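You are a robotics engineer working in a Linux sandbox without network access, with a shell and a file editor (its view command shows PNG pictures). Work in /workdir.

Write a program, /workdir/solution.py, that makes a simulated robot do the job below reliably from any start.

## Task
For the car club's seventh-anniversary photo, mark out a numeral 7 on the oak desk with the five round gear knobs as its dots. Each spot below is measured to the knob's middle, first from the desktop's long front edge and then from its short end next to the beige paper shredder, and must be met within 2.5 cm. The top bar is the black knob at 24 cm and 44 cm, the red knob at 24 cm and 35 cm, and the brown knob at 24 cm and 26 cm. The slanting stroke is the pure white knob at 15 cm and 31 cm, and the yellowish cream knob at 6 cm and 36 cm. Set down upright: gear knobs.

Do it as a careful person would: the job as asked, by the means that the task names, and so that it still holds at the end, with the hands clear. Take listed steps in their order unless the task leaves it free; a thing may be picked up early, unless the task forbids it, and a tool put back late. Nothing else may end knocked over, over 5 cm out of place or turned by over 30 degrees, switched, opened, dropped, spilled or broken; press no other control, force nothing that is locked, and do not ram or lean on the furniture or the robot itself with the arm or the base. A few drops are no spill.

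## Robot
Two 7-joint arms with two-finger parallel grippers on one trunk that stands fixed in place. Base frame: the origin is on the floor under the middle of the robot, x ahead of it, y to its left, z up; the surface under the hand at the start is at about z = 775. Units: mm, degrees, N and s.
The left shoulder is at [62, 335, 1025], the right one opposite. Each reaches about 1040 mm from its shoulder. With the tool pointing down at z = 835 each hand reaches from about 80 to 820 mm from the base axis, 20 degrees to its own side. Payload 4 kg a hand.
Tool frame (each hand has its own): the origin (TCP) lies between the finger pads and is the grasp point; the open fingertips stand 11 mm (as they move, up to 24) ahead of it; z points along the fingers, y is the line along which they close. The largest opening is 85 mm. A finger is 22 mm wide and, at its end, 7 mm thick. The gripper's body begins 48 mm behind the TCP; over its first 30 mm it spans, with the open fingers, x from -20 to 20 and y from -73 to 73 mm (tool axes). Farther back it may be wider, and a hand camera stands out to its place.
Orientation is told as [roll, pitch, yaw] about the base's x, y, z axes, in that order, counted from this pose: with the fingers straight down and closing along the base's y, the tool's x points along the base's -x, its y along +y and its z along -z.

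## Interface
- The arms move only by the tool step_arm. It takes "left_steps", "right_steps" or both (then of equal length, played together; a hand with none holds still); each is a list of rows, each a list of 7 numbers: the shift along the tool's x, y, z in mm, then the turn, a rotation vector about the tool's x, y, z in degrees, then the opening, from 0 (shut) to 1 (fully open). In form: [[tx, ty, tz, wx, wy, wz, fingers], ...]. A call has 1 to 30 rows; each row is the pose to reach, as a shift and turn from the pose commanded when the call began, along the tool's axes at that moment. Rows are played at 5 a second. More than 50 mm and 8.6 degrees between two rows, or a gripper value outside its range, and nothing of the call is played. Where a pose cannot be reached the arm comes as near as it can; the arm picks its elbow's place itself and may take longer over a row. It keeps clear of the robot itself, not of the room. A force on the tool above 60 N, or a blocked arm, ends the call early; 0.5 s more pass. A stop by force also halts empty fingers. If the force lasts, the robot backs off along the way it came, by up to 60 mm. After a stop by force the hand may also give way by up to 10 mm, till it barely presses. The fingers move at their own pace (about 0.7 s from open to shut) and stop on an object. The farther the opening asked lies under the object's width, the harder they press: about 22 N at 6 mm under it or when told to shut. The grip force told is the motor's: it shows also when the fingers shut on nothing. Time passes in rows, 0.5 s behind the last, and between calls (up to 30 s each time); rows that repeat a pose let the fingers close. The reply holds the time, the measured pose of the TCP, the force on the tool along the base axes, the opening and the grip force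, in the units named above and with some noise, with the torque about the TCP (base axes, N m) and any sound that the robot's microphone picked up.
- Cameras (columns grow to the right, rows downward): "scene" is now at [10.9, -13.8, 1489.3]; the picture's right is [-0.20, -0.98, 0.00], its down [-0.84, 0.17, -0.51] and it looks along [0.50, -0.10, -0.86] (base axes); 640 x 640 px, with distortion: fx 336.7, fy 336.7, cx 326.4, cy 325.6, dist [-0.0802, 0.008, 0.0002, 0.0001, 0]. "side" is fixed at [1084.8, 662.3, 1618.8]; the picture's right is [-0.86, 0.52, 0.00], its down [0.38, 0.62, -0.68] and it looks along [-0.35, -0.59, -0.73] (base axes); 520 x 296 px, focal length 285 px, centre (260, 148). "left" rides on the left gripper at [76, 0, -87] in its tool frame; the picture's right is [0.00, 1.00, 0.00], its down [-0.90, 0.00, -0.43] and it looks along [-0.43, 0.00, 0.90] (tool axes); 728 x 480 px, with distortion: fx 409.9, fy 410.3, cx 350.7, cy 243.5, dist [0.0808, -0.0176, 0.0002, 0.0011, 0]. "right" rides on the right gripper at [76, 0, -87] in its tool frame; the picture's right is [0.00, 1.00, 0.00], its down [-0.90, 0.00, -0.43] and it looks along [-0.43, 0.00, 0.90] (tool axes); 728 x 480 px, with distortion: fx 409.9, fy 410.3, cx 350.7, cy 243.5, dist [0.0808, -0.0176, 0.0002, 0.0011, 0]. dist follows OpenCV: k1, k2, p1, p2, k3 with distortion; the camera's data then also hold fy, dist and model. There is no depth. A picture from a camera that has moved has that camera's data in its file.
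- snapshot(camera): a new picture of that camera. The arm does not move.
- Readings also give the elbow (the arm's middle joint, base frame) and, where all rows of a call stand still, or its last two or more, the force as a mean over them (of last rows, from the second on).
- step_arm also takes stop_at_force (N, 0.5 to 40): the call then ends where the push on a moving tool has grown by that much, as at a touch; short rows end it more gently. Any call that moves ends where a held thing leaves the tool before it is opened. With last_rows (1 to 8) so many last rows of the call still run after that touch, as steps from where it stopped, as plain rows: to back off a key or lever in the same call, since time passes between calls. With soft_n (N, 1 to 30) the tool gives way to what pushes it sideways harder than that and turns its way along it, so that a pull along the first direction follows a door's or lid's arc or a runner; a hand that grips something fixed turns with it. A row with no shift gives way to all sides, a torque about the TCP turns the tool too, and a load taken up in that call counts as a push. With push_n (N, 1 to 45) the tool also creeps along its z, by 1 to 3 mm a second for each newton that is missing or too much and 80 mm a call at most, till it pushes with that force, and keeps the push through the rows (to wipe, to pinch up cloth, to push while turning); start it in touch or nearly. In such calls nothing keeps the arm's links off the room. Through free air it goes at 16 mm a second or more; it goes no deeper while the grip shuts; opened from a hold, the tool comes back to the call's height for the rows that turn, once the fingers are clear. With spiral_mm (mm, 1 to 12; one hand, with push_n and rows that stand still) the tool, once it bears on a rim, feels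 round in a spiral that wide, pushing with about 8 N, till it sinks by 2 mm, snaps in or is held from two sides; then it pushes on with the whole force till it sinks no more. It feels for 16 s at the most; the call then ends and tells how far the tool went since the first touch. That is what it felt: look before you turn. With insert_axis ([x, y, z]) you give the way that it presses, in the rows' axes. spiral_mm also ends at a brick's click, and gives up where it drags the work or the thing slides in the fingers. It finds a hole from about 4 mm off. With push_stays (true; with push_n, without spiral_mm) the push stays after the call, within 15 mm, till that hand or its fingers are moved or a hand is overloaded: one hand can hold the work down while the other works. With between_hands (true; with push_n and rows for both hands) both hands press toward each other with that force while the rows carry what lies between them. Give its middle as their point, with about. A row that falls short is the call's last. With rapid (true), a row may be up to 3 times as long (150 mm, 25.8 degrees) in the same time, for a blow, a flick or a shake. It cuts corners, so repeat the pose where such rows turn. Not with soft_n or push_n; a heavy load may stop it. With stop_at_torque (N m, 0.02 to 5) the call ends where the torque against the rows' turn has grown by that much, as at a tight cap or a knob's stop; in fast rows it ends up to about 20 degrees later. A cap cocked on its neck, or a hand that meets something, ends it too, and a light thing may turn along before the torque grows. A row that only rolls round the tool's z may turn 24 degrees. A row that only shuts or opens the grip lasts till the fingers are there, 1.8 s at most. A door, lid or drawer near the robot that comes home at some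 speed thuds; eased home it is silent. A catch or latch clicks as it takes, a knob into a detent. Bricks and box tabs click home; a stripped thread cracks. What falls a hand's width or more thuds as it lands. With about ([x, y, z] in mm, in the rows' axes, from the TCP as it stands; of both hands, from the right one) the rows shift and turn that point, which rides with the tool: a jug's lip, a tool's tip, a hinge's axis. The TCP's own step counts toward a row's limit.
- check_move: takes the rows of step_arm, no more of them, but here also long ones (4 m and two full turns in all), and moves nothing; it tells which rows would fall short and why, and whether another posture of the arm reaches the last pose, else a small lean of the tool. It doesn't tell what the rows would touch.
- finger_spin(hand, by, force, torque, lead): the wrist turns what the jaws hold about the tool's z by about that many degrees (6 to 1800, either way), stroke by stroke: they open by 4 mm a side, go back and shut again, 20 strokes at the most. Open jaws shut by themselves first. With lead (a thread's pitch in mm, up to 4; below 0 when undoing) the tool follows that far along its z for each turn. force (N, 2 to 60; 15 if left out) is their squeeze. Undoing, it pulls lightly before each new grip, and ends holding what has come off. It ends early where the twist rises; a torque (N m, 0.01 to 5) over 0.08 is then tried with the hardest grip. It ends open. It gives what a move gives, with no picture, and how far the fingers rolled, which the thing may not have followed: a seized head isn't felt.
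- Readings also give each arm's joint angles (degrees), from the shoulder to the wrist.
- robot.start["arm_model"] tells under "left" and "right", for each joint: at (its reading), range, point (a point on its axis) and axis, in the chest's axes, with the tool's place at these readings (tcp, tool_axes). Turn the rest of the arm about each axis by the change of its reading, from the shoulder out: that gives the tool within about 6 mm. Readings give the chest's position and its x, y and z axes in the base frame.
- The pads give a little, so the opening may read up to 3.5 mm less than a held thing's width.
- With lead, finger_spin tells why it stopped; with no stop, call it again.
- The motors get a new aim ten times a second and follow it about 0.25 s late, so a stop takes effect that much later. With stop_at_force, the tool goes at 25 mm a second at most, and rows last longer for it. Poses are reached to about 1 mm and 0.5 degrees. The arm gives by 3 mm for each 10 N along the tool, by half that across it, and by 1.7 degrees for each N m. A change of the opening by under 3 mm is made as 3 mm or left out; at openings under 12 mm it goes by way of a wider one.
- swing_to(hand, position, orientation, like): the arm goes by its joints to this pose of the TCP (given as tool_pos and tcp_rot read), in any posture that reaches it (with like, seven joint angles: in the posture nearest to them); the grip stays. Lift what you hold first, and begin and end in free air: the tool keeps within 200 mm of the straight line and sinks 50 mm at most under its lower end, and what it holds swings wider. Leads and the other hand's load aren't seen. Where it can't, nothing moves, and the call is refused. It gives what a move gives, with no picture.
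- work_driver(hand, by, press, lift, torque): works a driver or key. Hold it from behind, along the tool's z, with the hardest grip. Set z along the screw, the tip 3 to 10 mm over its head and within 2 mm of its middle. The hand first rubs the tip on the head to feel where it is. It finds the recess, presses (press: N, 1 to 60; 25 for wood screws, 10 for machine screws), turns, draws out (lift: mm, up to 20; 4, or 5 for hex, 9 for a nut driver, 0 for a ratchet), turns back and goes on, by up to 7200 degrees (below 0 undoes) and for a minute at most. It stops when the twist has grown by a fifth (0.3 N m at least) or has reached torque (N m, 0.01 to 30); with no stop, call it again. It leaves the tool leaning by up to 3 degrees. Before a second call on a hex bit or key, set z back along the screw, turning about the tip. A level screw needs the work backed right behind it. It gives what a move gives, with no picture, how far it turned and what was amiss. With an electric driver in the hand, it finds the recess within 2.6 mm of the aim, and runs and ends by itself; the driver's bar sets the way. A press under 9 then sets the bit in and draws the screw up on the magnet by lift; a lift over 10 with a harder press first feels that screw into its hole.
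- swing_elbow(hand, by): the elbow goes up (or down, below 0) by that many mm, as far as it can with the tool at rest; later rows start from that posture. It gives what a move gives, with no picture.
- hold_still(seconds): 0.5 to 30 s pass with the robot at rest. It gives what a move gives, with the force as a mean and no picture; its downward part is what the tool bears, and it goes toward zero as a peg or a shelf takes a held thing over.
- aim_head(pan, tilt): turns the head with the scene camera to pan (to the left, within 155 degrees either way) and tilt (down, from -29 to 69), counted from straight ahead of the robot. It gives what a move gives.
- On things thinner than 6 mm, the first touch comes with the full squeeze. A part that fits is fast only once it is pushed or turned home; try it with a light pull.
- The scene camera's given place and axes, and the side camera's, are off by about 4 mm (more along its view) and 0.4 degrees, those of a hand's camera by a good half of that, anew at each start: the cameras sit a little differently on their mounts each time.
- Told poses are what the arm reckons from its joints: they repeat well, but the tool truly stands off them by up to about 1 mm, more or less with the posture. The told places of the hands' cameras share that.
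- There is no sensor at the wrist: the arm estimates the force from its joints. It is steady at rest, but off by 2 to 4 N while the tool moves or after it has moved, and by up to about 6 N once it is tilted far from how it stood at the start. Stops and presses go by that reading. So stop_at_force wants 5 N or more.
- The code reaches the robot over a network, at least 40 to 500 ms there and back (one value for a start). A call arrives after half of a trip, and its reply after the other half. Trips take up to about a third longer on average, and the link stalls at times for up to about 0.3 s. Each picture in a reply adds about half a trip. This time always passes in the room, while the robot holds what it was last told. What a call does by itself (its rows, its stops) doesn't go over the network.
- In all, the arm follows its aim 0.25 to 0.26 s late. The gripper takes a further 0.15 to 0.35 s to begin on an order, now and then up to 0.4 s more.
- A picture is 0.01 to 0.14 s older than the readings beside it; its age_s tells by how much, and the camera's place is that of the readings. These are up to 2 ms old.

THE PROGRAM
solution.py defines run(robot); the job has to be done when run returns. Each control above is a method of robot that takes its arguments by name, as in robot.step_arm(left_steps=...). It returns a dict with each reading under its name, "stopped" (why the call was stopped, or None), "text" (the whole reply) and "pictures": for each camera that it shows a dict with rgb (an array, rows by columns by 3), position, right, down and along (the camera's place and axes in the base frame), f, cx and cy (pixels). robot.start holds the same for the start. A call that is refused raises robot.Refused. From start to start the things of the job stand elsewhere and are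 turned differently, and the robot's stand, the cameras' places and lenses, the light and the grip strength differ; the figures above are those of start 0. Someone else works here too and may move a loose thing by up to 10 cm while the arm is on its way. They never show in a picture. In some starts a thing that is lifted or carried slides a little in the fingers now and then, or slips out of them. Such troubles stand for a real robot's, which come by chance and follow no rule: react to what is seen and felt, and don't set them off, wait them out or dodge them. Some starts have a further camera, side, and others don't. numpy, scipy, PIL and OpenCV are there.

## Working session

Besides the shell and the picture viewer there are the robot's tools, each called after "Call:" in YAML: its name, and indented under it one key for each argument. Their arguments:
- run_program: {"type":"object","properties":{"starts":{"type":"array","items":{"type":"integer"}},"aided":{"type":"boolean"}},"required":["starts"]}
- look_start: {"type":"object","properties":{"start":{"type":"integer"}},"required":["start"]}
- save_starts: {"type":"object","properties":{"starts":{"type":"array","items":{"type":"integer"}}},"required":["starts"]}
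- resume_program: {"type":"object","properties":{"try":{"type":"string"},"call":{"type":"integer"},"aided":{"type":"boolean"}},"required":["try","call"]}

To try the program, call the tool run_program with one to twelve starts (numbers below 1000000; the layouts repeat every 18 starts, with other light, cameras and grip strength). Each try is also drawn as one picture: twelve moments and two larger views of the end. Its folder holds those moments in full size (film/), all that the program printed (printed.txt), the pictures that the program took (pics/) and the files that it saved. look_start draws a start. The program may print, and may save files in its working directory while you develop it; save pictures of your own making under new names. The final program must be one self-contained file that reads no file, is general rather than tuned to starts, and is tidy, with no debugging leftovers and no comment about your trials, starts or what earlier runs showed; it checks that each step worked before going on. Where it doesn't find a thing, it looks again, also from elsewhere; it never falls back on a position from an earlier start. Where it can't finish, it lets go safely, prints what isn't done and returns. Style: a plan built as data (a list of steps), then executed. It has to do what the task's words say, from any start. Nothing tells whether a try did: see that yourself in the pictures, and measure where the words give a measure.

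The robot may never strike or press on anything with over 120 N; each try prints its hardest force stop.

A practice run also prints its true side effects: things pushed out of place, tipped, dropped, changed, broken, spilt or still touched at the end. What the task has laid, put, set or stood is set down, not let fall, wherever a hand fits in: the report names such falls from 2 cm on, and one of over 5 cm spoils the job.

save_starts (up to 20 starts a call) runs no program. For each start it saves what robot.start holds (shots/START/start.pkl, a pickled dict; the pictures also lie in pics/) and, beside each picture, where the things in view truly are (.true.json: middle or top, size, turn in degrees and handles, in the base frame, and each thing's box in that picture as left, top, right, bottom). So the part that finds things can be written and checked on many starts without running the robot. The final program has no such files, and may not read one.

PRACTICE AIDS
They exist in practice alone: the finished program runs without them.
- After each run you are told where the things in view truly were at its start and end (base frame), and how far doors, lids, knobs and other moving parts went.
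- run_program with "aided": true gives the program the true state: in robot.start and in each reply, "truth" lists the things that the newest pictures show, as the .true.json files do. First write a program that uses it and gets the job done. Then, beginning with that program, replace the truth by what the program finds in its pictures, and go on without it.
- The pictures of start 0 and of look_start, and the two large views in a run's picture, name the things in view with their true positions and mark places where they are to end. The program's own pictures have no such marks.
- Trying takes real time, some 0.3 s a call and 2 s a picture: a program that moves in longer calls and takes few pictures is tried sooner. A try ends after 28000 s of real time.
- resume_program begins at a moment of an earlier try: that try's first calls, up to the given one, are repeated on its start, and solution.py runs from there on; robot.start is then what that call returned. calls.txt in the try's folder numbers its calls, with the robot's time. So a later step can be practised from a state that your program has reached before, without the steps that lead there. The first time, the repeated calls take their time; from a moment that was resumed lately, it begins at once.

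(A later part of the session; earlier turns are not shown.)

```bash
cd /workdir && wc -l src/*.py && cat src/a_head.py src/b_body.py src/c_view.py
```

```text
   79 src/a_head.py
   36 src/b_body.py
  135 src/c_view.py
  160 src/d_knob.py
  132 src/e_arm.py
  147 src/f_plan.py
  287 src/g_job.py
  976 total
"""Mark out a numeral 7 on the desk with five gear knobs.

The left hand does the work while the right one waits at the side. Lengths are
in mm and angles in degrees, in the base frame unless stated otherwise.
"""
from dataclasses import dataclass, field
from functools import lru_cache
from typing import NamedTuple

import cv2
import numpy as np
from scipy import ndimage, sparse
from scipy.sparse.csgraph import dijkstra
from scipy.spatial.transform import Rotation

# Colour: (distance from the long front edge, distance from the shredder's end).
SPOTS = {
    "black": (240, 440),
    "red": (240, 350),
    "brown": (240, 260),
    "white": (150, 310),
    "cream": (60, 360),
}

# Each step names a method of Job and its arguments.
PLAN = [
    ("clear_view",),
    ("find_desk",),
    ("survey",),
    *[("place", colour) for colour in SPOTS],
    ("review",),
]

UP = np.array([0.0, 0.0, 1.0])
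DESK_Z = 775.0
DESK_LENGTH = 1250.0   # how far from the shredder's end knobs are looked for
DESK_DEPTH = 440.0     # and how far from the front edge
BARE_DEPTH = 290.0     # laptop, printer and hutch stand behind this strip

# A knob as (radius, height) from foot to top. Its "head" is the centre of the widest ring.
KNOB_PROFILE = np.array([(10.5, 0), (11, 11), (19.5, 22), (22, 31), (20, 40), (13, 45.5), (0, 48)])
HEAD_HEIGHT = 31.0
HEAD_RADIUS = 22.0
KINDS = {"black": "black", "red": "red", "brown": "brown", "white": "pale", "cream": "pale"}
GOOD_MATCH = 0.5

HAND_LENGTH = 310.0    # wrist to TCP
WRIST_REACH = 712.0    # shoulder to wrist, with the elbow still bent
CARRY_HEIGHT = 30.0    # under a carried knob: room to slide in the fingers, yet only a short fall
HOVER = 52.0           # this far above a grip the fingertips clear the knobs' tops
ON_SPOT = 12.0         # a knob measured this near to its spot is left there


class Trouble(Exception):
    """A step did not work."""


def unit(vectors):
    return vectors / np.maximum(np.linalg.norm(vectors, axis=-1, keepdims=True), 1e-9)


def wrap(angle):
    return (angle + 180.0) % 360.0 - 180.0


def bearing(vector):
    return float(np.degrees(np.arctan2(vector[1], vector[0])))


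def direction(heading, tilt=90.0):
    """Unit vectors with this compass heading and this angle from straight up."""
    heading, tilt = np.broadcast_arrays(np.radians(heading), np.radians(tilt))
    return np.stack([np.sin(tilt) * np.cos(heading), np.sin(tilt) * np.sin(heading), np.cos(tilt)], -1)


def flat_distance(a, b):
    return np.linalg.norm((np.asarray(a) - b)[..., :2], axis=-1)


# ---------------------------------------------------------------- the robot's shape

def tool_frame(reading, hand):
    """Measured place and axes (as columns) of a hand."""
    turn = Rotation.from_euler("xyz", reading[f"{hand}_tcp_rot"], degrees=True).as_matrix()
    return np.array(reading[f"{hand}_tool_pos"], float), turn @ np.diag([-1.0, 1.0, -1.0])


@lru_cache(maxsize=None)
def hand_spheres(opening):
    """Spheres (x, y, z, radius) in the tool frame that fill the hand at this opening."""
    half = opening / 2
    tip = 24.0 - 13.0 * (opening / 85.0) ** 2.5
    finger = [(x, half + 3.5, z, 4) for x in (-7.5, -2.5, 2.5, 7.5) for z in np.linspace(tip - 3.5, tip - 35, 8)]
    for x in (-6, 6):
        finger += list(np.linspace((x, half + 13, tip - 44, 11), (x, 55, -66, 17), 5))
        finger += list(np.linspace((x, half + 9, tip - 48, 11), (x, 15, -68, 17), 5))
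    finger = np.array(finger)
    wrist = np.linspace((0, 0, -100, 38), (0, 0, -HAND_LENGTH, 52), 9)
    cameras = [(76, 0, -100, 22), (55, -28, -155, 26), (55, 0, -155, 26), (55, 28, -155, 26)]
    return np.vstack([finger, finger * (1, -1, 1, 1), wrist, cameras])


def placed_hand(position, axes, opening):
    spheres = hand_spheres(int(np.clip(opening, 0, 85)))
    return np.column_stack([position + spheres[:, :3] @ axes.T, spheres[:, 3]])


def arm_spheres(reading, hand, shoulder):
    """Spheres in the base frame that fill one arm as it stands."""
    position, axes = tool_frame(reading, hand)
    joints = [shoulder, reading[f"{hand}_elbow"], position - HAND_LENGTH * axes[:, 2]]
    links = [np.linspace((*a, 52), (*b, 52), 14) for a, b in zip(joints, joints[1:])]
    return np.vstack([placed_hand(position, axes, reading[f"{hand}_gripper_width"]), *links])


# ---------------------------------------------------------------- pictures

class View:
    """A picture that can be read at points of the room.

    Colours are held as tints: yellowness (near 0 on the desk's wood, in shade
    and glare alike), redness and brightness.
    """

    def __init__(self, picture, body):
        self.position = np.array(picture["position"], float)
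        self.axes = np.array([picture["right"], picture["down"], picture["along"]], float)
        self.focal = np.array([picture["f"], picture.get("fy", picture["f"])])
        self.centre = np.array([picture["cx"], picture["cy"]])
        self.distortion = picture.get("dist", np.zeros(5))
        red, green, blue = cv2.split(cv2.GaussianBlur(np.asarray(picture["rgb"], np.float32), (0, 0), 0.7))
        total = red + green + blue + 30
        self.layers = cv2.merge([3 * (green - blue - 0.28 * (red - green)) / total, (red - green) / total,
                                 0.25 * np.log(total), self._unhidden(red.shape, body)])

    def _unhidden(self, shape, body):
        """1 where the robot's own body is not in the way, else 0."""
        mask = np.ones(shape, np.float32)
        sight = unit(body[:, :3] - self.position)
        across = unit(np.cross(sight, self.axes[1]))
        circle = direction(np.arange(0, 360, 30))
        rims = circle[:, :1] * across[:, None] + circle[:, 1:2] * np.cross(sight, across)[:, None]
        for pixels, ahead in zip(*self.project(body[:, None, :3] + (body[:, None, 3:] + 2) * rims)):
            if ahead.sum() > 2:
                cv2.fillConvexPoly(mask, cv2.convexHull(pixels[ahead].round().astype(np.int32)), 0)
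        return mask

    def project(self, points):
        """Pixels of the points, and whether each lies ahead of the lens."""
        local = (points - self.position) @ self.axes.T
        depth = np.maximum(local[..., 2], 1.0)
        x, y = local[..., 0] / depth, local[..., 1] / depth
        k1, k2, p1, p2, k3 = self.distortion
        r2 = x * x + y * y
        gain = 1 + r2 * (k1 + r2 * (k2 + r2 * k3))
        bent = np.stack([x * gain + 2 * p1 * x * y + p2 * (r2 + 2 * x * x),
                         y * gain + 2 * p2 * x * y + p1 * (r2 + 2 * y * y)], -1)
        return bent * self.focal + self.centre, (local[..., 2] > 15) & (r2 < 4)

    def tints(self, points):
        """Tints seen at the points, and whether each point is in sight."""
        pixels, ahead = self.project(points)
        pixels = np.where(ahead[..., None], pixels, -9).astype(np.float32)
        read = cv2.remap(self.layers, pixels.reshape(-1, *pixels.shape[-2:]), None, cv2.INTER_LINEAR)
        read = read.reshape(*ahead.shape, 4)
        return read[..., :3], read[..., 3] > 0.99


def woodiness(tints):
    """From 0 to 1: how much tints look like the desk's reddish wood."""
    yellow, red = tints[..., 0], tints[..., 1]
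    return np.clip((0.22 - np.abs(yellow)) / 0.08, 0, 1) * np.clip((red - 0.04) / 0.05, 0, 1)


# ---------------------------------------------------------------- the desk

class Desk(NamedTuple):
    """The desktop's corner by the shredder, and the heading of the front edge from there."""
    corner: np.ndarray
    heading: float

    def point(self, from_front, from_end, height=0.0):
        return (self.corner + np.multiply.outer(from_front, direction(self.heading - 90))
                + np.multiply.outer(from_end, direction(self.heading)) + height * UP)

    def grid(self, from_front, from_end, height=0.0):
        return self.point(*np.meshgrid(from_front, from_end, indexing="ij"), height)

    def measure(self, points):
        """Distances of points from the front edge and from the short end."""
        offset = points - self.corner
        return offset @ direction(self.heading - 90), offset @ direction(self.heading)


def running_mean(values, size, axis):
    """Mean over the next `size` cells along an axis."""
    return ndimage.uniform_filter1d(values, size, axis, mode="constant", origin=-(size // 2))


def edge_evidence(tints, seen, axis, band):
    """Per cell: does wood begin here along this axis, and can the picture tell?"""
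    smooth = ndimage.uniform_filter1d(tints, 2 * band + 1, 1 - axis)
    inside = running_mean(smooth, band, axis)
    contrast = np.linalg.norm(inside - np.roll(inside, band, axis), axis=-1)
    known = ndimage.minimum_filter(seen, 2 * band + 1, mode="constant").astype(np.float32)
    return known * woodiness(np.roll(inside, -band, axis)) * contrast / (contrast + 0.15), known


def fit_desk(views, near, span, headings, cell, lengths):
    """The right-angled corner of wood that the views show best, and how well (0 to 1).

    The corner is sought within `span` of `near`; `lengths` tells how much of the
    front edge and of the short end is compared.
    """
    band = max(2, round(5 / cell))
    front_cells, end_cells = (round(length / cell) for length in lengths)
    rows, columns = (np.arange(-span, span + length, cell) for length in lengths[::-1])
    count = round(2 * span / cell)
    best, best_score = None, -1.0
    for heading in headings:
        frame = Desk(near, heading)
        maps = [view.tints(frame.grid(rows, columns)) for view in views]
        score = 1.0
        for axis, cells in enumerate((front_cells, end_cells)):
            evidence, known = np.sum([edge_evidence(*each, axis, band) for each in maps], axis=0)
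            share = running_mean(evidence, cells, 1 - axis) / np.maximum(running_mean(known, cells, 1 - axis), 0.6)
            score = score * np.sqrt(np.maximum(share, 0))
        wood = sum(woodiness(tints) * seen for tints, seen in maps)
        seen = sum(seen.astype(np.float32) for _, seen in maps)
        wood, seen = (running_mean(running_mean(each, round(BARE_DEPTH / cell), 0), front_cells, 1)
                      for each in (wood, seen))
        score = (score * (wood / np.maximum(seen, 0.3)) ** 2)[:count, :count]
        row, column = np.unravel_index(score.argmax(), score.shape)
        if score[row, column] > best_score:
            best_score = float(score[row, column])
            best = Desk(frame.point(rows[row] - cell / 2, columns[column] - cell / 2), float(heading))
    return best, best_score


def rough_desk(view):
    """The desk anywhere before the robot, from one picture of the head camera."""
    return fit_desk([view], np.array([350.0, 0.0, DESK_Z]), 600, np.arange(0, 180, 1.5), 6, (900, 560))


def exact_desk(views, rough):
    """The desk from pictures taken above its edges."""
    near, _ = fit_desk(views, rough.corner, 90, rough.heading + np.arange(-6, 6.1, 1.0), 3, (480, 300))
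    return fit_desk(views, near.corner, 20, near.heading + np.arange(-1, 1.1, 0.2), 1, (480, 300))
```

```bash
cd /workdir && cat src/d_knob.py src/e_arm.py
```

```text
# ---------------------------------------------------------------- the knobs

@dataclass(eq=False)
class Knob:
    head: np.ndarray
    axis: np.ndarray = field(default_factory=UP.copy)  # from foot to top
    disturbed: bool = False                            # it may have toppled since it was last seen

    @property
    def tilt(self):
        return float(np.degrees(np.arccos(np.clip(self.axis[2], -1, 1))))

    @property
    def upright(self):
        return self.tilt < 30

    def spheres(self):
        return np.array([(*self.head, HEAD_RADIUS), (*(self.head - 22 * self.axis), 13)])


class Sighting(NamedTuple):
    kind: str  # "black", "red", "brown" or "pale"
    head: np.ndarray
    score: float
    yellowness: float


def resting_height(tilt):
    """Height of the head above the desk when a knob rests at this tilt."""
    tilt = np.radians(np.asarray(tilt, float))[..., None]
    radius, height = KNOB_PROFILE.T
    return (radius * np.abs(np.sin(tilt)) + (HEAD_HEIGHT - height) * np.cos(tilt)).max(axis=-1)


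@lru_cache(maxsize=None)
def outline(aspect, nearness, count):
    """Points and outward normals of a knob's outline, as (sideways, topward) from its head.

    The aspect is the angle between its axis and the way to the camera; the
    nearness is 1000 over the camera's distance.
    """
    scale, middle = 4, 200
    sine, cosine = np.sin(np.radians(aspect)), np.cos(np.radians(aspect))
    circle = direction(np.arange(0, 360, 10))
    rings = []
    for radius, height in KNOB_PROFILE - (0, HEAD_HEIGHT):
        toward = height * cosine - radius * circle[:, 1] * sine
        ring = np.column_stack([radius * circle[:, 0], height * sine + radius * circle[:, 1] * cosine])
        rings.append((middle + scale * ring / (1 - toward[:, None] * nearness / 1000)).round().astype(np.int32))
    shape = np.zeros((2 * middle, 2 * middle), np.uint8)
    for pair in zip(rings, rings[1:]):
        cv2.fillConvexPoly(shape, cv2.convexHull(np.vstack(pair)), 1)
    rim = cv2.findContours(shape, cv2.RETR_EXTERNAL, cv2.CHAIN_APPROX_NONE)[0][0][:, 0]
    rim = ndimage.gaussian_filter1d((rim - middle) / scale, 4, axis=0, mode="wrap")
    normals = unit(np.roll(rim, -2, 0) - np.roll(rim, 2, 0))[:, ::-1] * (1, -1)
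    normals *= np.sign(np.sum(normals * rim))
    chosen = np.arange(count) * len(rim) // count
    return rim[chosen], normals[chosen]


def match_outlines(view, heads, axes, gaps, count):
    """Compare supposed knobs with a picture.

    Gives for each one a score up to 1, for its own tint just inside the outline
    and another just outside (by each of the gaps) all the way round, and that
    own tint.
    """
    axes = np.broadcast_to(axes, heads.shape)
    toward = unit(view.position - heads)
    nearness = np.minimum(np.round(1000 / np.linalg.norm(view.position - heads, axis=1)), 9).astype(int)
    aspects = 2 * np.round(np.degrees(np.arccos(np.clip(np.sum(axes * toward, 1), -1, 1))) / 2).astype(int)
    sideways = unit(np.cross(axes + 1e-5, toward))
    plane = np.stack([sideways, np.cross(toward, sideways)], 1)
    shapes = np.array([outline(aspect, near, count) for aspect, near in zip(aspects, nearness)])
    rims, normals = shapes[:, 0] @ plane, shapes[:, 1] @ plane
    core, core_seen = view.tints(heads[:, None] + rims * np.resize([0.65, 0.35], count)[:, None])
    own = np.median(core, axis=1, keepdims=True)
    offsets = np.multiply.outer(gaps, normals)
    inner, inner_seen = view.tints(heads[:, None] + rims - offsets)
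    outer, outer_seen = view.tints(heads[:, None] + rims + offsets)
    inner, outer = (np.linalg.norm(each - own, axis=-1) for each in (inner, outer))
    contrast = np.clip(np.median(outer[-1], axis=1, keepdims=True), 0.15, 0.35)
    evidence = np.tanh(2.5 * (outer - inner) / contrast).mean(axis=0)
    seen = (inner_seen & outer_seen).all(axis=0)
    weights = seen / np.maximum(seen.sum(1, keepdims=True), 1)
    mean = np.sum(weights * evidence, 1)
    spread = np.sum(weights * np.abs(evidence - mean[:, None]), 1)
    in_sight = np.clip((seen.mean(1) - 0.5) / 0.35, 0, 1) * (core_seen.mean(1) > 0.75)
    return (mean - 0.7 * spread) * in_sight, own[:, 0]


def kind_of(tint, wood):
    """The kind of knob that has this tint where the desk has that of `wood`, or None."""
    yellow, red, bright = tint
    if red < 0.095:
        return "pale" if bright > wood[2] + 0.08 else "black"
    if yellow < -0.4 * red and red > 0.25:
        return "red"
    if yellow > 0.5 * red:
        return "brown"
    return None


def flat_offsets(radius, step):
    line = np.arange(-radius, radius + step / 2, step)
    return np.array([(x, y, 0.0) for x in line for y in line])


def find_knobs(view, desk):
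    """Everything on the desk that looks like a knob's head, the best match first."""
    cell = 4
    places = desk.grid(np.arange(8, DESK_DEPTH, cell), np.arange(8, DESK_LENGTH, cell), HEAD_HEIGHT)
    tints, seen = view.tints(places)
    wooden = seen & (woodiness(tints) > 0.5)
    if not wooden.any():
        return []
    wood = np.median(tints[wooden], axis=0)
    odd = seen & (np.linalg.norm(tints - wood, axis=-1) > 0.1)
    scores = np.zeros(odd.shape)
    for row in np.flatnonzero(odd.any(axis=1)):
        scores[row, odd[row]] = match_outlines(view, places[row, odd[row]], UP, (5,), 24)[0]
    sightings = []
    for place in places[(scores > 0.25) & (scores == ndimage.maximum_filter(scores, 11))]:
        pixel = np.linalg.norm(place - view.position) / view.focal[0]
        heads = place + flat_offsets(5, 0.5)
        fits, own = match_outlines(view, heads, UP, (0.5 + 1.5 * pixel, 2 + pixel, 5), 48)
        best = fits.argmax()
        kind = kind_of(own[best], wood)
        if kind and fits[best] > 0.15:
            face, face_seen = view.tints(heads[best] + flat_offsets(12, 2))
            sightings.append(Sighting(kind, heads[best], float(fits[best]), float(face[face_seen, 0].mean())))
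    return sorted(sightings, key=lambda each: -each.score)


def fit_knob(views, near):
    """The resting pose, upright or fallen, that fits the views best near a place, and its score."""
    def rate(poses, gaps):
        heads = np.column_stack([poses[:, :2], DESK_Z + resting_height(poses[:, 3])])
        axes = direction(poses[:, 2], poses[:, 3])
        return np.mean([match_outlines(view, heads, axes, gaps, 48)[0] for view in views], axis=0)

    def polish(pose, steps):
        moves = np.unique((np.array(list(np.ndindex(3, 3, 3, 3))) - 1) * steps, axis=0)
        for scale in (1, 1, 1, 0.5, 0.5, 0.25, 0.25):
            scores = rate(pose + scale * moves, (0.8, 2, 4))
            pose = pose + scale * moves[scores.argmax()]
        return float(scores.max()), tuple(pose)

    places = (near + flat_offsets(8, 4))[:, :2]
    fits = []
    for tilt in (0, 75, 105, 135, 165):
        poses = np.array([(*place, heading, tilt) for place in places for heading in range(0, 360 if tilt else 1, 20)])
        steps = (2, 2, 8, 8) if tilt else (2, 2, 0, 0)
        fits.append(polish(poses[rate(poses, (4,)).argmax()], steps))
    standing, fallen = fits[0], max(fits[1:])
    toppled = fallen[0] > standing[0] + 0.04 and abs(fallen[1][3]) > 45
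    score, (x, y, heading, tilt) = fallen if toppled else standing
    return Knob(np.array([x, y, DESK_Z + resting_height(tilt)]), direction(heading, tilt)), score


# ---------------------------------------------------------------- moving an arm

class Pose(NamedTuple):
    """The fingers lean from straight down toward `heading`; at roll 0 the camera is on that side too."""
    position: np.ndarray
    heading: float
    lean: float
    roll: float = 0.0

    @property
    def axes(self):
        return Rotation.from_euler("ZYZ", [self.heading, 180 - self.lean, 180 + self.roll], degrees=True).as_matrix()

    @property
    def angles(self):
        return np.array(self[1:], float)

    def shifted(self, shift):
        return self._replace(position=self.position + shift)

    def toward(self, other, share):
        return Pose(*(a + (b - a) * share for a, b in zip(self, other)))


class Body:
    """The robot's controls, with its latest readings."""

    def __init__(self, robot):
        self.robot = robot
        self.reading = robot.start
        chest, chest_axes = np.array(robot.start["chest position"]), np.array(robot.start["chest axes"])
        self.shoulders = {hand: chest + np.array(model["point"][1]) @ chest_axes
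                          for hand, model in robot.start["arm_model"].items()}

    def do(self, control, **arguments):
        """Work a control; gives why it was stopped, or None."""
        try:
            reply = getattr(self.robot, control)(**arguments)
        except self.robot.Refused as refusal:
            raise Trouble(f"{control} was refused: {refusal}") from refusal
        self.reading = {**self.reading, **reply}
        return reply["stopped"]

    def view(self, camera):
        self.do("snapshot", camera=camera)
        arms = [arm_spheres(self.reading, hand, shoulder) for hand, shoulder in self.shoulders.items()]
        return View(self.reading["pictures"][camera], np.vstack(arms))


class Arm:
    def __init__(self, body, hand):
        self.body, self.hand = body, hand
        self.shoulder = body.shoulders[hand]
        self.opening = 85.0
        position, axes = tool_frame(body.reading, hand)
        heading = self.outward(position)
        wrist = body.reading[f"{hand}_joint angles"][6]
        self.pose = Pose(position, heading, 0.0, wrist + wrap(heading - bearing(axes[:, 0]) - wrist))

    def outward(self, point):
        return bearing(point - self.shoulder)

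    def reaches(self, pose):
        return np.linalg.norm(pose.position - HAND_LENGTH * pose.axes[:, 2] - self.shoulder) <= WRIST_REACH

    @property
    def holding(self):
        return self.body.reading[f"{self.hand}_gripper_width"] > self.opening + 3

    def move(self, *waypoints, speed=180.0, guard=None):
        """Go through the poses; with a guard, only until a touch of that force. Gives why it stopped, or None."""
        poses, last = [], self.pose
        for waypoint in waypoints:
            count = int(max(5 * np.linalg.norm(waypoint.position - last.position) / speed,
                            np.abs(waypoint.angles - last.angles).sum() / 7)) + 1
            poses += [last.toward(waypoint, (index + 1) / count) for index in range(count)]
            last = waypoint
        poses.append(last)
        options = {"stop_at_force": guard} if guard else {}
        while poses:
            position, axes = tool_frame(self.body.reading, self.hand)
            rows = [np.r_[(pose.position - position) @ axes,
                          Rotation.from_matrix(axes.T @ pose.axes).as_rotvec(degrees=True)] for pose in poses[:30]]
            lead = int(max(np.linalg.norm(rows[0][:3]) / 48, np.linalg.norm(rows[0][3:]) / 8.4))
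            rows = ([rows[0] * (index + 1) / (lead + 1) for index in range(lead)] + rows)[:30]
            steps = [[*map(float, row), float(self.opening) / 85] for row in rows]
            stopped = self.body.do("step_arm", **{f"{self.hand}_steps": steps}, **options)
            played, poses = [self.pose, *poses[:30 - lead]], poses[30 - lead:]
            self.pose = min(played, key=self.miss) if stopped else played[-1]
            missed = self.miss(self.pose)
            self.pose = self.pose._replace(position=tool_frame(self.body.reading, self.hand)[0])
            if stopped or missed > 15:
                return stopped or "the pose was out of reach"
        return None

    def miss(self, pose):
        """How far the hand is from a pose, in mm plus degrees."""
        position, axes = tool_frame(self.body.reading, self.hand)
        turn = Rotation.from_matrix(axes.T @ pose.axes).magnitude()
        return np.linalg.norm(pose.position - position) + np.degrees(turn)

    def travel(self, pose):
        """Go to a pose in free air, keeping above the knobs."""
        safe = DESK_Z + (140 if abs(pose.roll - self.pose.roll) > 20 else 105)
        rise, sink = (max(safe - each.position[2], 0) * UP for each in (self.pose, pose))
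        if self.pose.position[2] < DESK_Z + 75:
            self.move(self.pose.shifted(rise), speed=90)
        elif rise.any():
            self.move(self.pose.shifted(rise))
        stopped = self.move(pose.shifted(sink), pose)
        if stopped:
            raise Trouble(f"the {self.hand} arm did not get there: {stopped}")

    def set_fingers(self, opening):
        self.opening = opening
        self.body.do("step_arm", **{f"{self.hand}_steps": [[0, 0, 0, 0, 0, 0, float(opening) / 85]] * 3})

    def viewpoint(self, target, distance):
        """A pose whose camera looks at the target from this far, as steeply as the arm's reach allows."""
        for lean in range(25, 70, 3):
            pose = Pose(target, self.outward(target), lean)
            pose = pose.shifted(pose.axes @ -(np.array([76, 0, -87]) + distance * np.array([-0.43, 0, 0.9])))
            if self.reaches(pose):
                return pose
        raise Trouble("the place is too far away to look at")

    def rest(self, ahead, aside, roll):
        """Hold the hand high and to its own side, out of the head camera's way."""
        position = self.shoulder + (ahead, aside * np.sign(self.shoulder[1]), 55)
        self.travel(Pose(position, self.outward(position), 0.0, roll))
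```

```bash
cd /workdir && cat src/f_plan.py src/g_job.py; cat build.sh dev.py
```

```text
# ---------------------------------------------------------------- choosing grips and ways

class Transfer(NamedTuple):
    grip: Pose
    put: Pose
    width: float  # of the knob between the fingers

    @property
    def opening(self):
        return self.width + 17


class Planner:
    """Works out how to move one knob among the others."""

    def __init__(self, arm, desk, knob, others):
        self.arm, self.desk, self.knob = arm, desk, knob
        self.obstacles = np.vstack([np.empty((0, 4)), *(other.spheres() for other in others)])

    def clearance(self, spheres):
        """Least gap between these spheres and the other knobs."""
        distances = np.linalg.norm(spheres[:, None, :3] - self.obstacles[:, :3], axis=-1)
        return (distances - spheres[:, 3:] - self.obstacles[:, 3]).min(initial=100.0)

    def awkwardness(self, pose, opening):
        """Cost of working in a pose: little room round the hand, or a twisted arm."""
        if not (self.arm.reaches(pose) and self.arm.reaches(pose.shifted(80 * UP))):
            return np.inf
        hand = placed_hand(pose.position, pose.axes, opening)
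        beyond = (self.desk.measure(hand[:, :3])[0] + hand[:, 3]).max() - BARE_DEPTH
        twist = abs(wrap(pose.heading - self.arm.outward(pose.position))) + abs(pose.roll) / 3
        return max(12 - self.clearance(hand), 0) ** 2 + max(beyond, 0) / 2 + twist / 5

    def grip_at(self, heading, lean, roll):
        """The grip on the knob's head with these angles, and the knob's width in it."""
        pose = Pose(self.knob.head, heading, lean, roll)
        _, closing, pointing = pose.axes.T
        slant = np.degrees(np.arccos(np.clip(closing @ self.knob.axis, -1, 1)))
        behind, ahead = resting_height([slant, 180 - slant])
        pose = pose.shifted(closing * (ahead - behind) / 2 - 3 * pointing)
        return pose.shifted(max(DESK_Z + 33 - lean / 9 - pose.position[2], 0) * UP), float(ahead + behind)

    def carried(self, grip, pose):
        """The knob as it is when the hand, having gripped it, comes to a pose."""
        turn = pose.axes @ grip.axes.T
        return Knob(pose.position + turn @ (self.knob.head - grip.position), turn @ self.knob.axis)

    def put_at(self, grip, place, heading, lean, roll):
        """The pose with these angles in which the gripped knob rests on the desk at a place."""
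        pose = Pose(np.array([*place[:2], DESK_Z]), heading, lean, roll)
        knob = self.carried(grip, pose)
        return pose.shifted(pose.position - knob.head + resting_height(knob.tilt) * UP)

    def attitudes(self, place, lean):
        """Angles with this lean in which the fingers close level."""
        outward = self.arm.outward(place)
        if lean == 0:
            return [(outward, 0, roll) for roll in range(-150, 151, 15)]
        return [(outward + turn, lean, 0) for turn in range(-60, 61, 10)]

    def shift(self, place):
        """Take the knob to a place with its tilt unchanged. A fallen one is turned foot outward."""
        options = []
        for lean in (0, *range(15, 61, 5)):
            puts = [(self.awkwardness(Pose(place, *angles), 61), angles) for angles in self.attitudes(place, lean)]
            for angles in self.attitudes(self.knob.head, lean):
                grip, width = self.grip_at(*angles)
                cost = self.awkwardness(grip, width + 17) + lean / 3 + 80 * abs(grip.axes[:, 1] @ self.knob.axis)
                for put_cost, (heading, _, roll) in puts:
                    foot = bearing(-self.knob.axis) + (heading - roll) - (grip.heading - grip.roll)
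                    askew = 0 if self.knob.upright else abs(wrap(foot - self.arm.outward(place)))
                    options.append((cost + put_cost + min(askew, 40) + askew / 10, grip, width, (heading, lean, roll)))
        cost, grip, width, angles = min(options, key=lambda option: option[0])
        if not np.isfinite(cost):
            raise Trouble("it is out of reach")
        return Transfer(grip, self.put_at(grip, place, *angles), width)

    def stand_up(self):
        """The next move toward standing a fallen knob on its foot.

        Half a roll of the leaning hand tips the knob by the two leans together.
        Where it lies badly for that, it first goes to an open place.
        """
        head, tilt = self.knob.head, self.knob.tilt
        outward = self.arm.outward(head)
        askew = wrap(bearing(-self.knob.axis) - outward)
        if tilt > 125:
            first, second, askew = (outward, 35, 180), (outward, 45, 0), 0
        else:
            lean = min(0.62 * tilt, 64)
            first, second = (outward + askew, lean, 0), (outward, min(tilt - lean, 44), 180)
        grip, width = self.grip_at(*first)
        move = Transfer(grip, self.put_at(grip, head, *second), width)
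        if abs(askew) < 30 and max(self.awkwardness(pose, move.opening) for pose in (grip, move.put)) < 40:
            return move
        return self.shift(self.open_place())

    def open_place(self, keep_free=None):
        """A place in easy reach, away from the edges, with room for a flat hand before it."""
        def cost(place):
            lane = np.linspace(place, place - 170 * direction(self.arm.outward(place)), 6)
            room = self.clearance(np.column_stack([lane, np.full(6, 75)]))
            taken = keep_free is not None and flat_distance(place, keep_free) < 100
            return (10 * max(15 - room, 0) + 1000 * taken + flat_distance(place, self.knob.head) / 5
                    + 2 * max(flat_distance(place, self.arm.shoulder) - 670, 0) - self.desk.measure(place)[0] / 2)

        return min(self.desk.grid(np.arange(90, 211, 20), np.arange(100, 800, 20), HEAD_HEIGHT).reshape(-1, 3), key=cost)

    def route(self, start, goal):
        """Points of a smooth way over the bare desk, round the other knobs and away from the edges."""
        cell = 8
        rows, columns = np.arange(0, DESK_DEPTH, cell), np.arange(0, DESK_LENGTH, cell)
        places = self.desk.grid(rows, columns).reshape(-1, 3)
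        from_front, from_end = self.desk.measure(places)
        room = (flat_distance(places[:, None], self.obstacles[:, :3]) - self.obstacles[:, 3]).min(1, initial=100.0)
        toll = (1 + (np.maximum(75 - room, 0) / 18) ** 4 + (np.maximum(from_front - BARE_DEPTH + 45, 0) / 5) ** 2
                + (np.maximum(130 - np.minimum(from_front, from_end), 0) / 50) ** 2)
        index = np.arange(len(places)).reshape(len(rows), len(columns))
        pairs = [(index[1:], index[:-1]), (index[:, 1:], index[:, :-1]),
                 (index[1:, 1:], index[:-1, :-1]), (index[1:, :-1], index[:-1, 1:])]
        a, b = (np.concatenate([pair[side].ravel() for pair in pairs]) for side in (0, 1))
        graph = sparse.csr_matrix(((toll[a] + toll[b]) * flat_distance(places[a], places[b]), (a, b)), (len(places),) * 2)
        first, last = (flat_distance(places, point).argmin() for point in (start, goal))
        _, onward = dijkstra(graph, directed=False, indices=last, return_predecessors=True)
        chain = [first]
        while chain[-1] != last:
            chain.append(onward[chain[-1]])
        points = np.vstack([start, places[chain[1:-1]], goal])[:, :2]
        for _ in range(8):
            points[1:-1] = (points[:-2] + 2 * points[1:-1] + points[2:]) / 4
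        return np.vstack([points[:-1:2], points[-1]])

    def carrying_poses(self, move):
        """Poses from above the grip to above the put, raised further only where the way is too tight."""
        points = self.route(move.grip.position, move.put.position)
        level = max(move.grip.position[2], move.put.position[2]) + CARRY_HEIGHT
        poses = [move.grip.toward(move.put, share)._replace(position=np.array([*point, level]))
                 for point, share in zip(points, np.linspace(0, 1, len(points)))]
        if len(poses) < 8:
            poses = [poses[0]] + [a.toward(b, step / 4) for a, b in zip(poses, poses[1:]) for step in range(1, 5)]
        rises = []
        for pose in poses:
            load = np.vstack([placed_hand(pose.position, pose.axes, move.width), self.carried(move.grip, pose).spheres()])
            rises.append(next((rise for rise in range(0, 40, 5) if self.clearance(load + (0, 0, rise, 0)) > 6), 40))
        return [pose.shifted(rise * UP) for pose, rise in zip(poses, ndimage.maximum_filter1d(rises, 5))]


# ---------------------------------------------------------------- the job

class Job:
    def __init__(self, robot):
        self.body = Body(robot)
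        self.arm = Arm(self.body, "left")
        self.desk = None
        self.knobs = {}    # colour: Knob, as last seen
        self.done = set()  # colours last seen upright on their spots

    # Steps of the plan

    def clear_view(self):
        idle = Arm(self.body, "right")
        idle.rest(240, 255, idle.pose.roll)
        self.withdraw()

    def find_desk(self):
        """Find the corner roughly with the head camera, then measure its two edges from above."""
        for pan, tilt in ((0, 52), (-25, 58), (20, 45)):
            self.withdraw()
            self.body.do("aim_head", pan=pan, tilt=tilt)
            rough, score = rough_desk(self.body.view("scene"))
            if score < 0.25:
                continue
            views = [self.view_of(rough.point(*place), 350) for place in ((50, 300), (70, 50))]
            desk, score = exact_desk(views, rough)
            if score > 0.3:
                self.desk = desk
                return
        raise Trouble("the desk's corner was not found")

    def survey(self):
        """Find the knobs with the head camera, then measure their places with the hand's."""
        self.overlook()
        measured = set()
        for colour in list(self.knobs):
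            if colour not in measured:
                measured |= self.glance(self.knobs[colour].head, 300)
        for knob in self.knobs.values():
            knob.disturbed = False

    def place(self, colour):
        """Work on a knob until a look from above shows it upright on its spot."""
        spot, trouble = self.spot(colour), "it did not stay on its spot"
        self.done.discard(colour)
        for _ in range(14):
            knob = self.inspect(colour)
            if knob.upright and flat_distance(knob.head, spot) < ON_SPOT:
                self.done.add(colour)
                return
            blocker = next((other for other, each in self.knobs.items()
                            if other != colour and flat_distance(each.head, spot) < 66), None)
            try:
                if not knob.upright:
                    planner = self.planner(colour)
                    self.transfer(planner, planner.stand_up())
                elif blocker:
                    self.move_aside(blocker, spot)
                else:
                    planner = self.planner(colour)
                    self.transfer(planner, planner.shift(spot))
            except Trouble as error:
                trouble = str(error)
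                print(f"{colour} knob: {trouble}; looking again")
                self.let_go()
        raise Trouble(trouble)

    def review(self):
        """Check the whole figure from above, and again with the hands clear; mend what is off."""
        middle = np.mean([self.spot(colour) for colour in SPOTS], axis=0)
        for _ in range(3):
            seen = self.glance(middle, 330)
            doubtful = [colour for colour in SPOTS if colour not in seen & self.done or not self.on_spot(colour)]
            if not doubtful:
                self.overlook()
                doubtful = [colour for colour in SPOTS if not self.on_spot(colour)]
            if not doubtful:
                return
            for colour in doubtful:
                self.attempt("place", colour)

    # Looking

    def spot(self, colour):
        return self.desk.point(*SPOTS[colour], HEAD_HEIGHT)

    def on_spot(self, colour):
        return flat_distance(self.knobs[colour].head, self.spot(colour)) < ON_SPOT

    def withdraw(self):
        self.arm.rest(370, 65, 0.0)

    def view_of(self, target, distance):
        self.arm.travel(self.arm.viewpoint(target, distance))
        return self.body.view(self.arm.hand)

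    def remember(self, colour, head):
        knob = self.knobs.setdefault(colour, Knob(head, disturbed=True))
        knob.disturbed |= bool(flat_distance(knob.head, head) > ON_SPOT)
        knob.head = head

    def overlook(self):
        """Look over the desk with the head camera; gives all its sightings.

        It places things only roughly, but it tells cream from white, which the
        hand's camera overexposes.
        """
        self.withdraw()
        sightings = find_knobs(self.body.view("scene"), self.desk)
        named = self.name(sightings, by_tint=True)
        for colour, sighting in named.items():
            if colour not in self.knobs or (sighting.score > 0.68
                                            and flat_distance(sighting.head, self.knobs[colour].head) > 45):
                self.remember(colour, sighting.head)
        return sightings

    def name(self, sightings, by_tint=False):
        """Give each colour its best sighting. Pale ones go by tint, or else by where they were last."""
        good = [each for each in sightings if each.score > GOOD_MATCH]
        named = {each.kind: each for each in reversed(good) if each.kind != "pale"}
        pale = [each for each in good if each.kind == "pale" and each.score > 0.6][:2]
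        known = [colour for colour in ("white", "cream") if colour in self.knobs]
        if len(pale) == 2 and (by_tint or not known):
            named["white"], named["cream"] = sorted(pale, key=lambda each: each.yellowness)
        elif pale:
            def cost(colour, each):
                if colour in known:
                    return np.sqrt(flat_distance(each.head, self.knobs[colour].head))
                return 11 + (each.yellowness - 0.05) * (1 if colour == "white" else -1)

            order = min((("white", "cream"), ("cream", "white")), key=lambda order: sum(map(cost, order, pale)))
            named.update(zip(order, pale))
        return named

    def take_in(self, view, wanted=None):
        """Note the knobs in a picture of the hand's camera; gives their colours."""
        sightings = find_knobs(view, self.desk)
        weak = [index for index, each in enumerate(sightings) if each.kind == KINDS.get(wanted) and each.score < 0.65]
        for index in weak[:3]:
            fallen, score = fit_knob([view], sightings[index].head)
            if score > sightings[index].score:
                sightings[index] = sightings[index]._replace(head=fallen.head, score=score)
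        named = self.name(sorted(sightings, key=lambda each: -each.score))
        for colour, sighting in named.items():
            self.remember(colour, sighting.head)
        return set(named)

    def glance(self, target, distance, wanted=None):
        """Look at a place, if the hand gets there; gives the colours seen."""
        try:
            return self.take_in(self.view_of(target, distance), wanted)
        except Trouble:
            return set()

    def search_places(self, colour):
        """Where to look for a lost knob: round its last place, where the head camera suggests, all along the desk."""
        if colour in self.knobs:
            yield self.knobs[colour].head
        yield from [each.head for each in self.overlook() if each.kind == KINDS[colour]][:3]
        yield from self.desk.grid((190, 70), np.arange(100, 1001, 225), HEAD_HEIGHT).reshape(-1, 3)

    def search(self, colour):
        for place in self.search_places(colour):
            from_front, from_end = self.desk.measure(place)
            if colour in self.glance(self.desk.point(min(from_front, BARE_DEPTH - 50), from_end), 360, colour):
                return
        self.knobs.pop(colour, None)
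        raise Trouble(f"the {colour} knob is not to be seen on the desk")

    def inspect(self, colour):
        """Measure a knob's place and tilt from close by; from three sides if it may have toppled."""
        for nudge in ((0, 0, 0), (0, 0, 0), (-45, 0, 0), (0, 45, 0), (0, -45, 0)):
            if colour in self.knobs:
                knob = self.knobs[colour]
                aim = knob.head
                views = [self.view_of(aim + nudge, 205)]
                if colour in self.take_in(views[0], colour):
                    if flat_distance(knob.head, aim) > 30:
                        continue
                    fitted, score = fit_knob(views, knob.head)
                    if knob.disturbed or not fitted.upright:
                        fitted, score = fit_knob(views + self.side_views(), fitted.head)
                    if score > 0.35:
                        self.knobs[colour] = fitted
                        return fitted
                    continue
            self.search(colour)
        raise Trouble(f"no clear view of the {colour} knob")

    def side_views(self):
        centre, views = self.arm.pose, []
        for side in (-110, 110):
            pose = centre.shifted(side * centre.axes[:, 1] - 50 * direction(centre.heading))
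            too_deep = max(self.desk.measure(pose.position)[0] - (BARE_DEPTH - 50), 0)
            self.arm.travel(pose.shifted(too_deep * direction(self.desk.heading + 90)))
            views.append(self.body.view(self.arm.hand))
        return views

    # Handling

    def planner(self, colour):
        others = [knob for other, knob in self.knobs.items() if other != colour]
        return Planner(self.arm, self.desk, self.knobs[colour], others)

    def move_aside(self, colour, spot):
        """Clear another knob's spot."""
        if flat_distance(self.inspect(colour).head, spot) < 66:
            self.done.discard(colour)
            planner = self.planner(colour)
            self.transfer(planner, planner.shift(planner.open_place(keep_free=spot)))

    def transfer(self, planner, move):
        """Grip the knob, carry it low over the desk, set it down and lift the hand away."""
        arm, knob = self.arm, planner.knob
        way = planner.carrying_poses(move)
        result = planner.carried(move.grip, move.put)
        arm.opening = move.opening
        arm.travel(move.grip.shifted(HOVER * UP))
        if arm.move(move.grip.shifted(self.drift(knob)), speed=25, guard=10):
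            raise Trouble("the fingers met something on the way down")
        arm.set_fingers(move.width - 9)
        knob.disturbed = True
        if not arm.holding:
            raise Trouble("the fingers closed on nothing")
        stopped = arm.move(*way, speed=85)
        knob.head = np.array([*arm.pose.position[:2], knob.head[2]])
        if not arm.holding:
            raise Trouble("it slipped out of the fingers")
        if stopped:
            raise Trouble(stopped)
        self.set_down(move.put.position[2])
        knob.head, knob.axis, knob.disturbed = result.head, result.axis, not (knob.upright and arm.holding)
        arm.set_fingers(move.opening)

    def drift(self, knob):
        """A last look from just above: the small shift from where the knob was measured."""
        offsets = flat_offsets(9, 0.5)
        scores, _ = match_outlines(self.body.view(self.arm.hand), knob.head + offsets, knob.axis, (1, 2.5, 5), 48)
        if scores.max() < 0.35 or np.abs(offsets[scores.argmax()]).max() > 8:
            raise Trouble("it is no longer where it was seen")
        return offsets[scores.argmax()]

    def set_down(self, level):
        """Lower the held knob until it stands on the desk, which is expected with the TCP at this level.

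        A touch higher up means that it has slid in the fingers, and counts once it is felt twice.
        """
        arm, touch = self.arm, np.inf
        for _ in range(5):
            stopped = arm.move(arm.pose.shifted((level - 3 - arm.pose.position[2]) * UP), speed=15, guard=6)
            earlier, touch = touch, arm.pose.position[2]
            if not stopped or not arm.holding or touch < level + 3 or abs(touch - earlier) < 2:
                return
            arm.move(arm.pose.shifted(3 * UP))

    def let_go(self):
        """Set down whatever is held, and raise the hand clear of the knobs."""
        if self.arm.holding:
            self.set_down(DESK_Z + HEAD_HEIGHT)
            self.arm.set_fingers(min(self.arm.opening + 26, 85))
        self.arm.move(self.arm.pose.shifted(max(DESK_Z + 105 - self.arm.pose.position[2], 0) * UP), speed=90)

    # Running the plan

    def attempt(self, step, *arguments):
        """Do a step; tells whether it worked."""
        try:
            getattr(self, step)(*arguments)
            return True
        except Trouble as trouble:
            print(f"{' '.join((step, *arguments))} failed: {trouble}")
            return False


def run(robot):
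    job = Job(robot)
    for step, *arguments in PLAN:
        if not job.attempt(step, *arguments) and step != "place":
            break
    job.attempt("let_go")
    job.attempt("withdraw")
    left_over = [colour for colour in SPOTS if colour not in job.done]
    if left_over:
        print("Not done: these knobs are not standing on their spots:", ", ".join(left_over))
    else:
        print("Done: all five knobs stand on their spots.")
cat src/[a-g]_*.py > per.py
cat per.py "$@" > solution.py
python3 -c "import solution"


# ======== development wrapper
import pickle, builtins
def log(*a):
    with open('log.txt','a') as f: builtins.print(*a,file=f)
def print(*a): builtins.print(*a); log('PRINT',*a)
_N=[0]
_view=Body.view
def view(self,camera):
    v=_view(self,camera); r=self.reading; p=dict(r['pictures'][camera]); p['rgb']=cv2.imencode('.png',np.asarray(p['rgb']))[1]
    body=np.vstack([arm_spheres(r,h,s) for h,s in self.shoulders.items()])
    pickle.dump(dict(pic=p,truth=r.get('truth'),pose=tool_frame(r,'left'),body=body),open(f'{_N[0]:03d}_{camera}.pkl','wb')); log('  pic',_N[0],camera); _N[0]+=1
    return v
Body.view=view
_do=Body.do
def do(self,c,**k):
    s=_do(self,c,**k); r=self.reading
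    if c!='snapshot':
        extra=[x[:150] for x in r['text'].split('\n') if not x.startswith(('t:','left_','right_','chest','head','left joints','right joints'))]
        log('   mv t',r['t'],r['left_tool_pos'],'F',r['left_wrist_force'],'w',r['left_gripper_width'],r['left_grasp_force'],'J',[round(j) for j in r['left_joint angles']],extra or '')
    return s
Body.do=do
def tk(job,p):
    K=[t for t in job.body.reading.get('truth') or [] if t['name']=='gear knob']
    if not K: return ''
    t=min(K,key=lambda t:flat_distance(t['centre'],p)); return ('err',np.round(p-t['centre'],1).tolist(),'tilt',t['tilt'])
_ins=Job.inspect
def ins(self,c):
    k=_ins(self,c); log('INSPECT',c,np.round(self.desk.measure(k.head)),'tilt',round(k.tilt),'foot',round(wrap(bearing(-k.axis)-self.arm.outward(k.head))),*tk(self,k.head-7*k.axis)); return k
Job.inspect=ins
_tr=Job.transfer
def tr(self,pl,m):
    log('TRANSFER',np.round(self.desk.measure(m.grip.position)),m.grip.angles.round(),'->',np.round(self.desk.measure(m.put.position)),m.put.angles.round(),'w',round(m.width),'z',m.grip.position[2].round(),m.put.position[2].round()); _tr(self,pl,m)
Job.transfer=tr
_dr=Job.drift
def dr(self,k):
    d=_dr(self,k); log(' drift',d,*tk(self,k.head+d-7*k.axis)); return d
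Job.drift=dr
_sd=Job.set_down
def sd(self,level):
    _sd(self,level); log(' setdown',round(self.arm.pose.position[2]-level,1),self.arm.holding)
Job.set_down=sd
_fd=Job.find_desk
def fd(self):
    _fd(self); log('DESK',self.desk.corner.round(1),round(self.desk.heading,1))
Job.find_desk=fd
```

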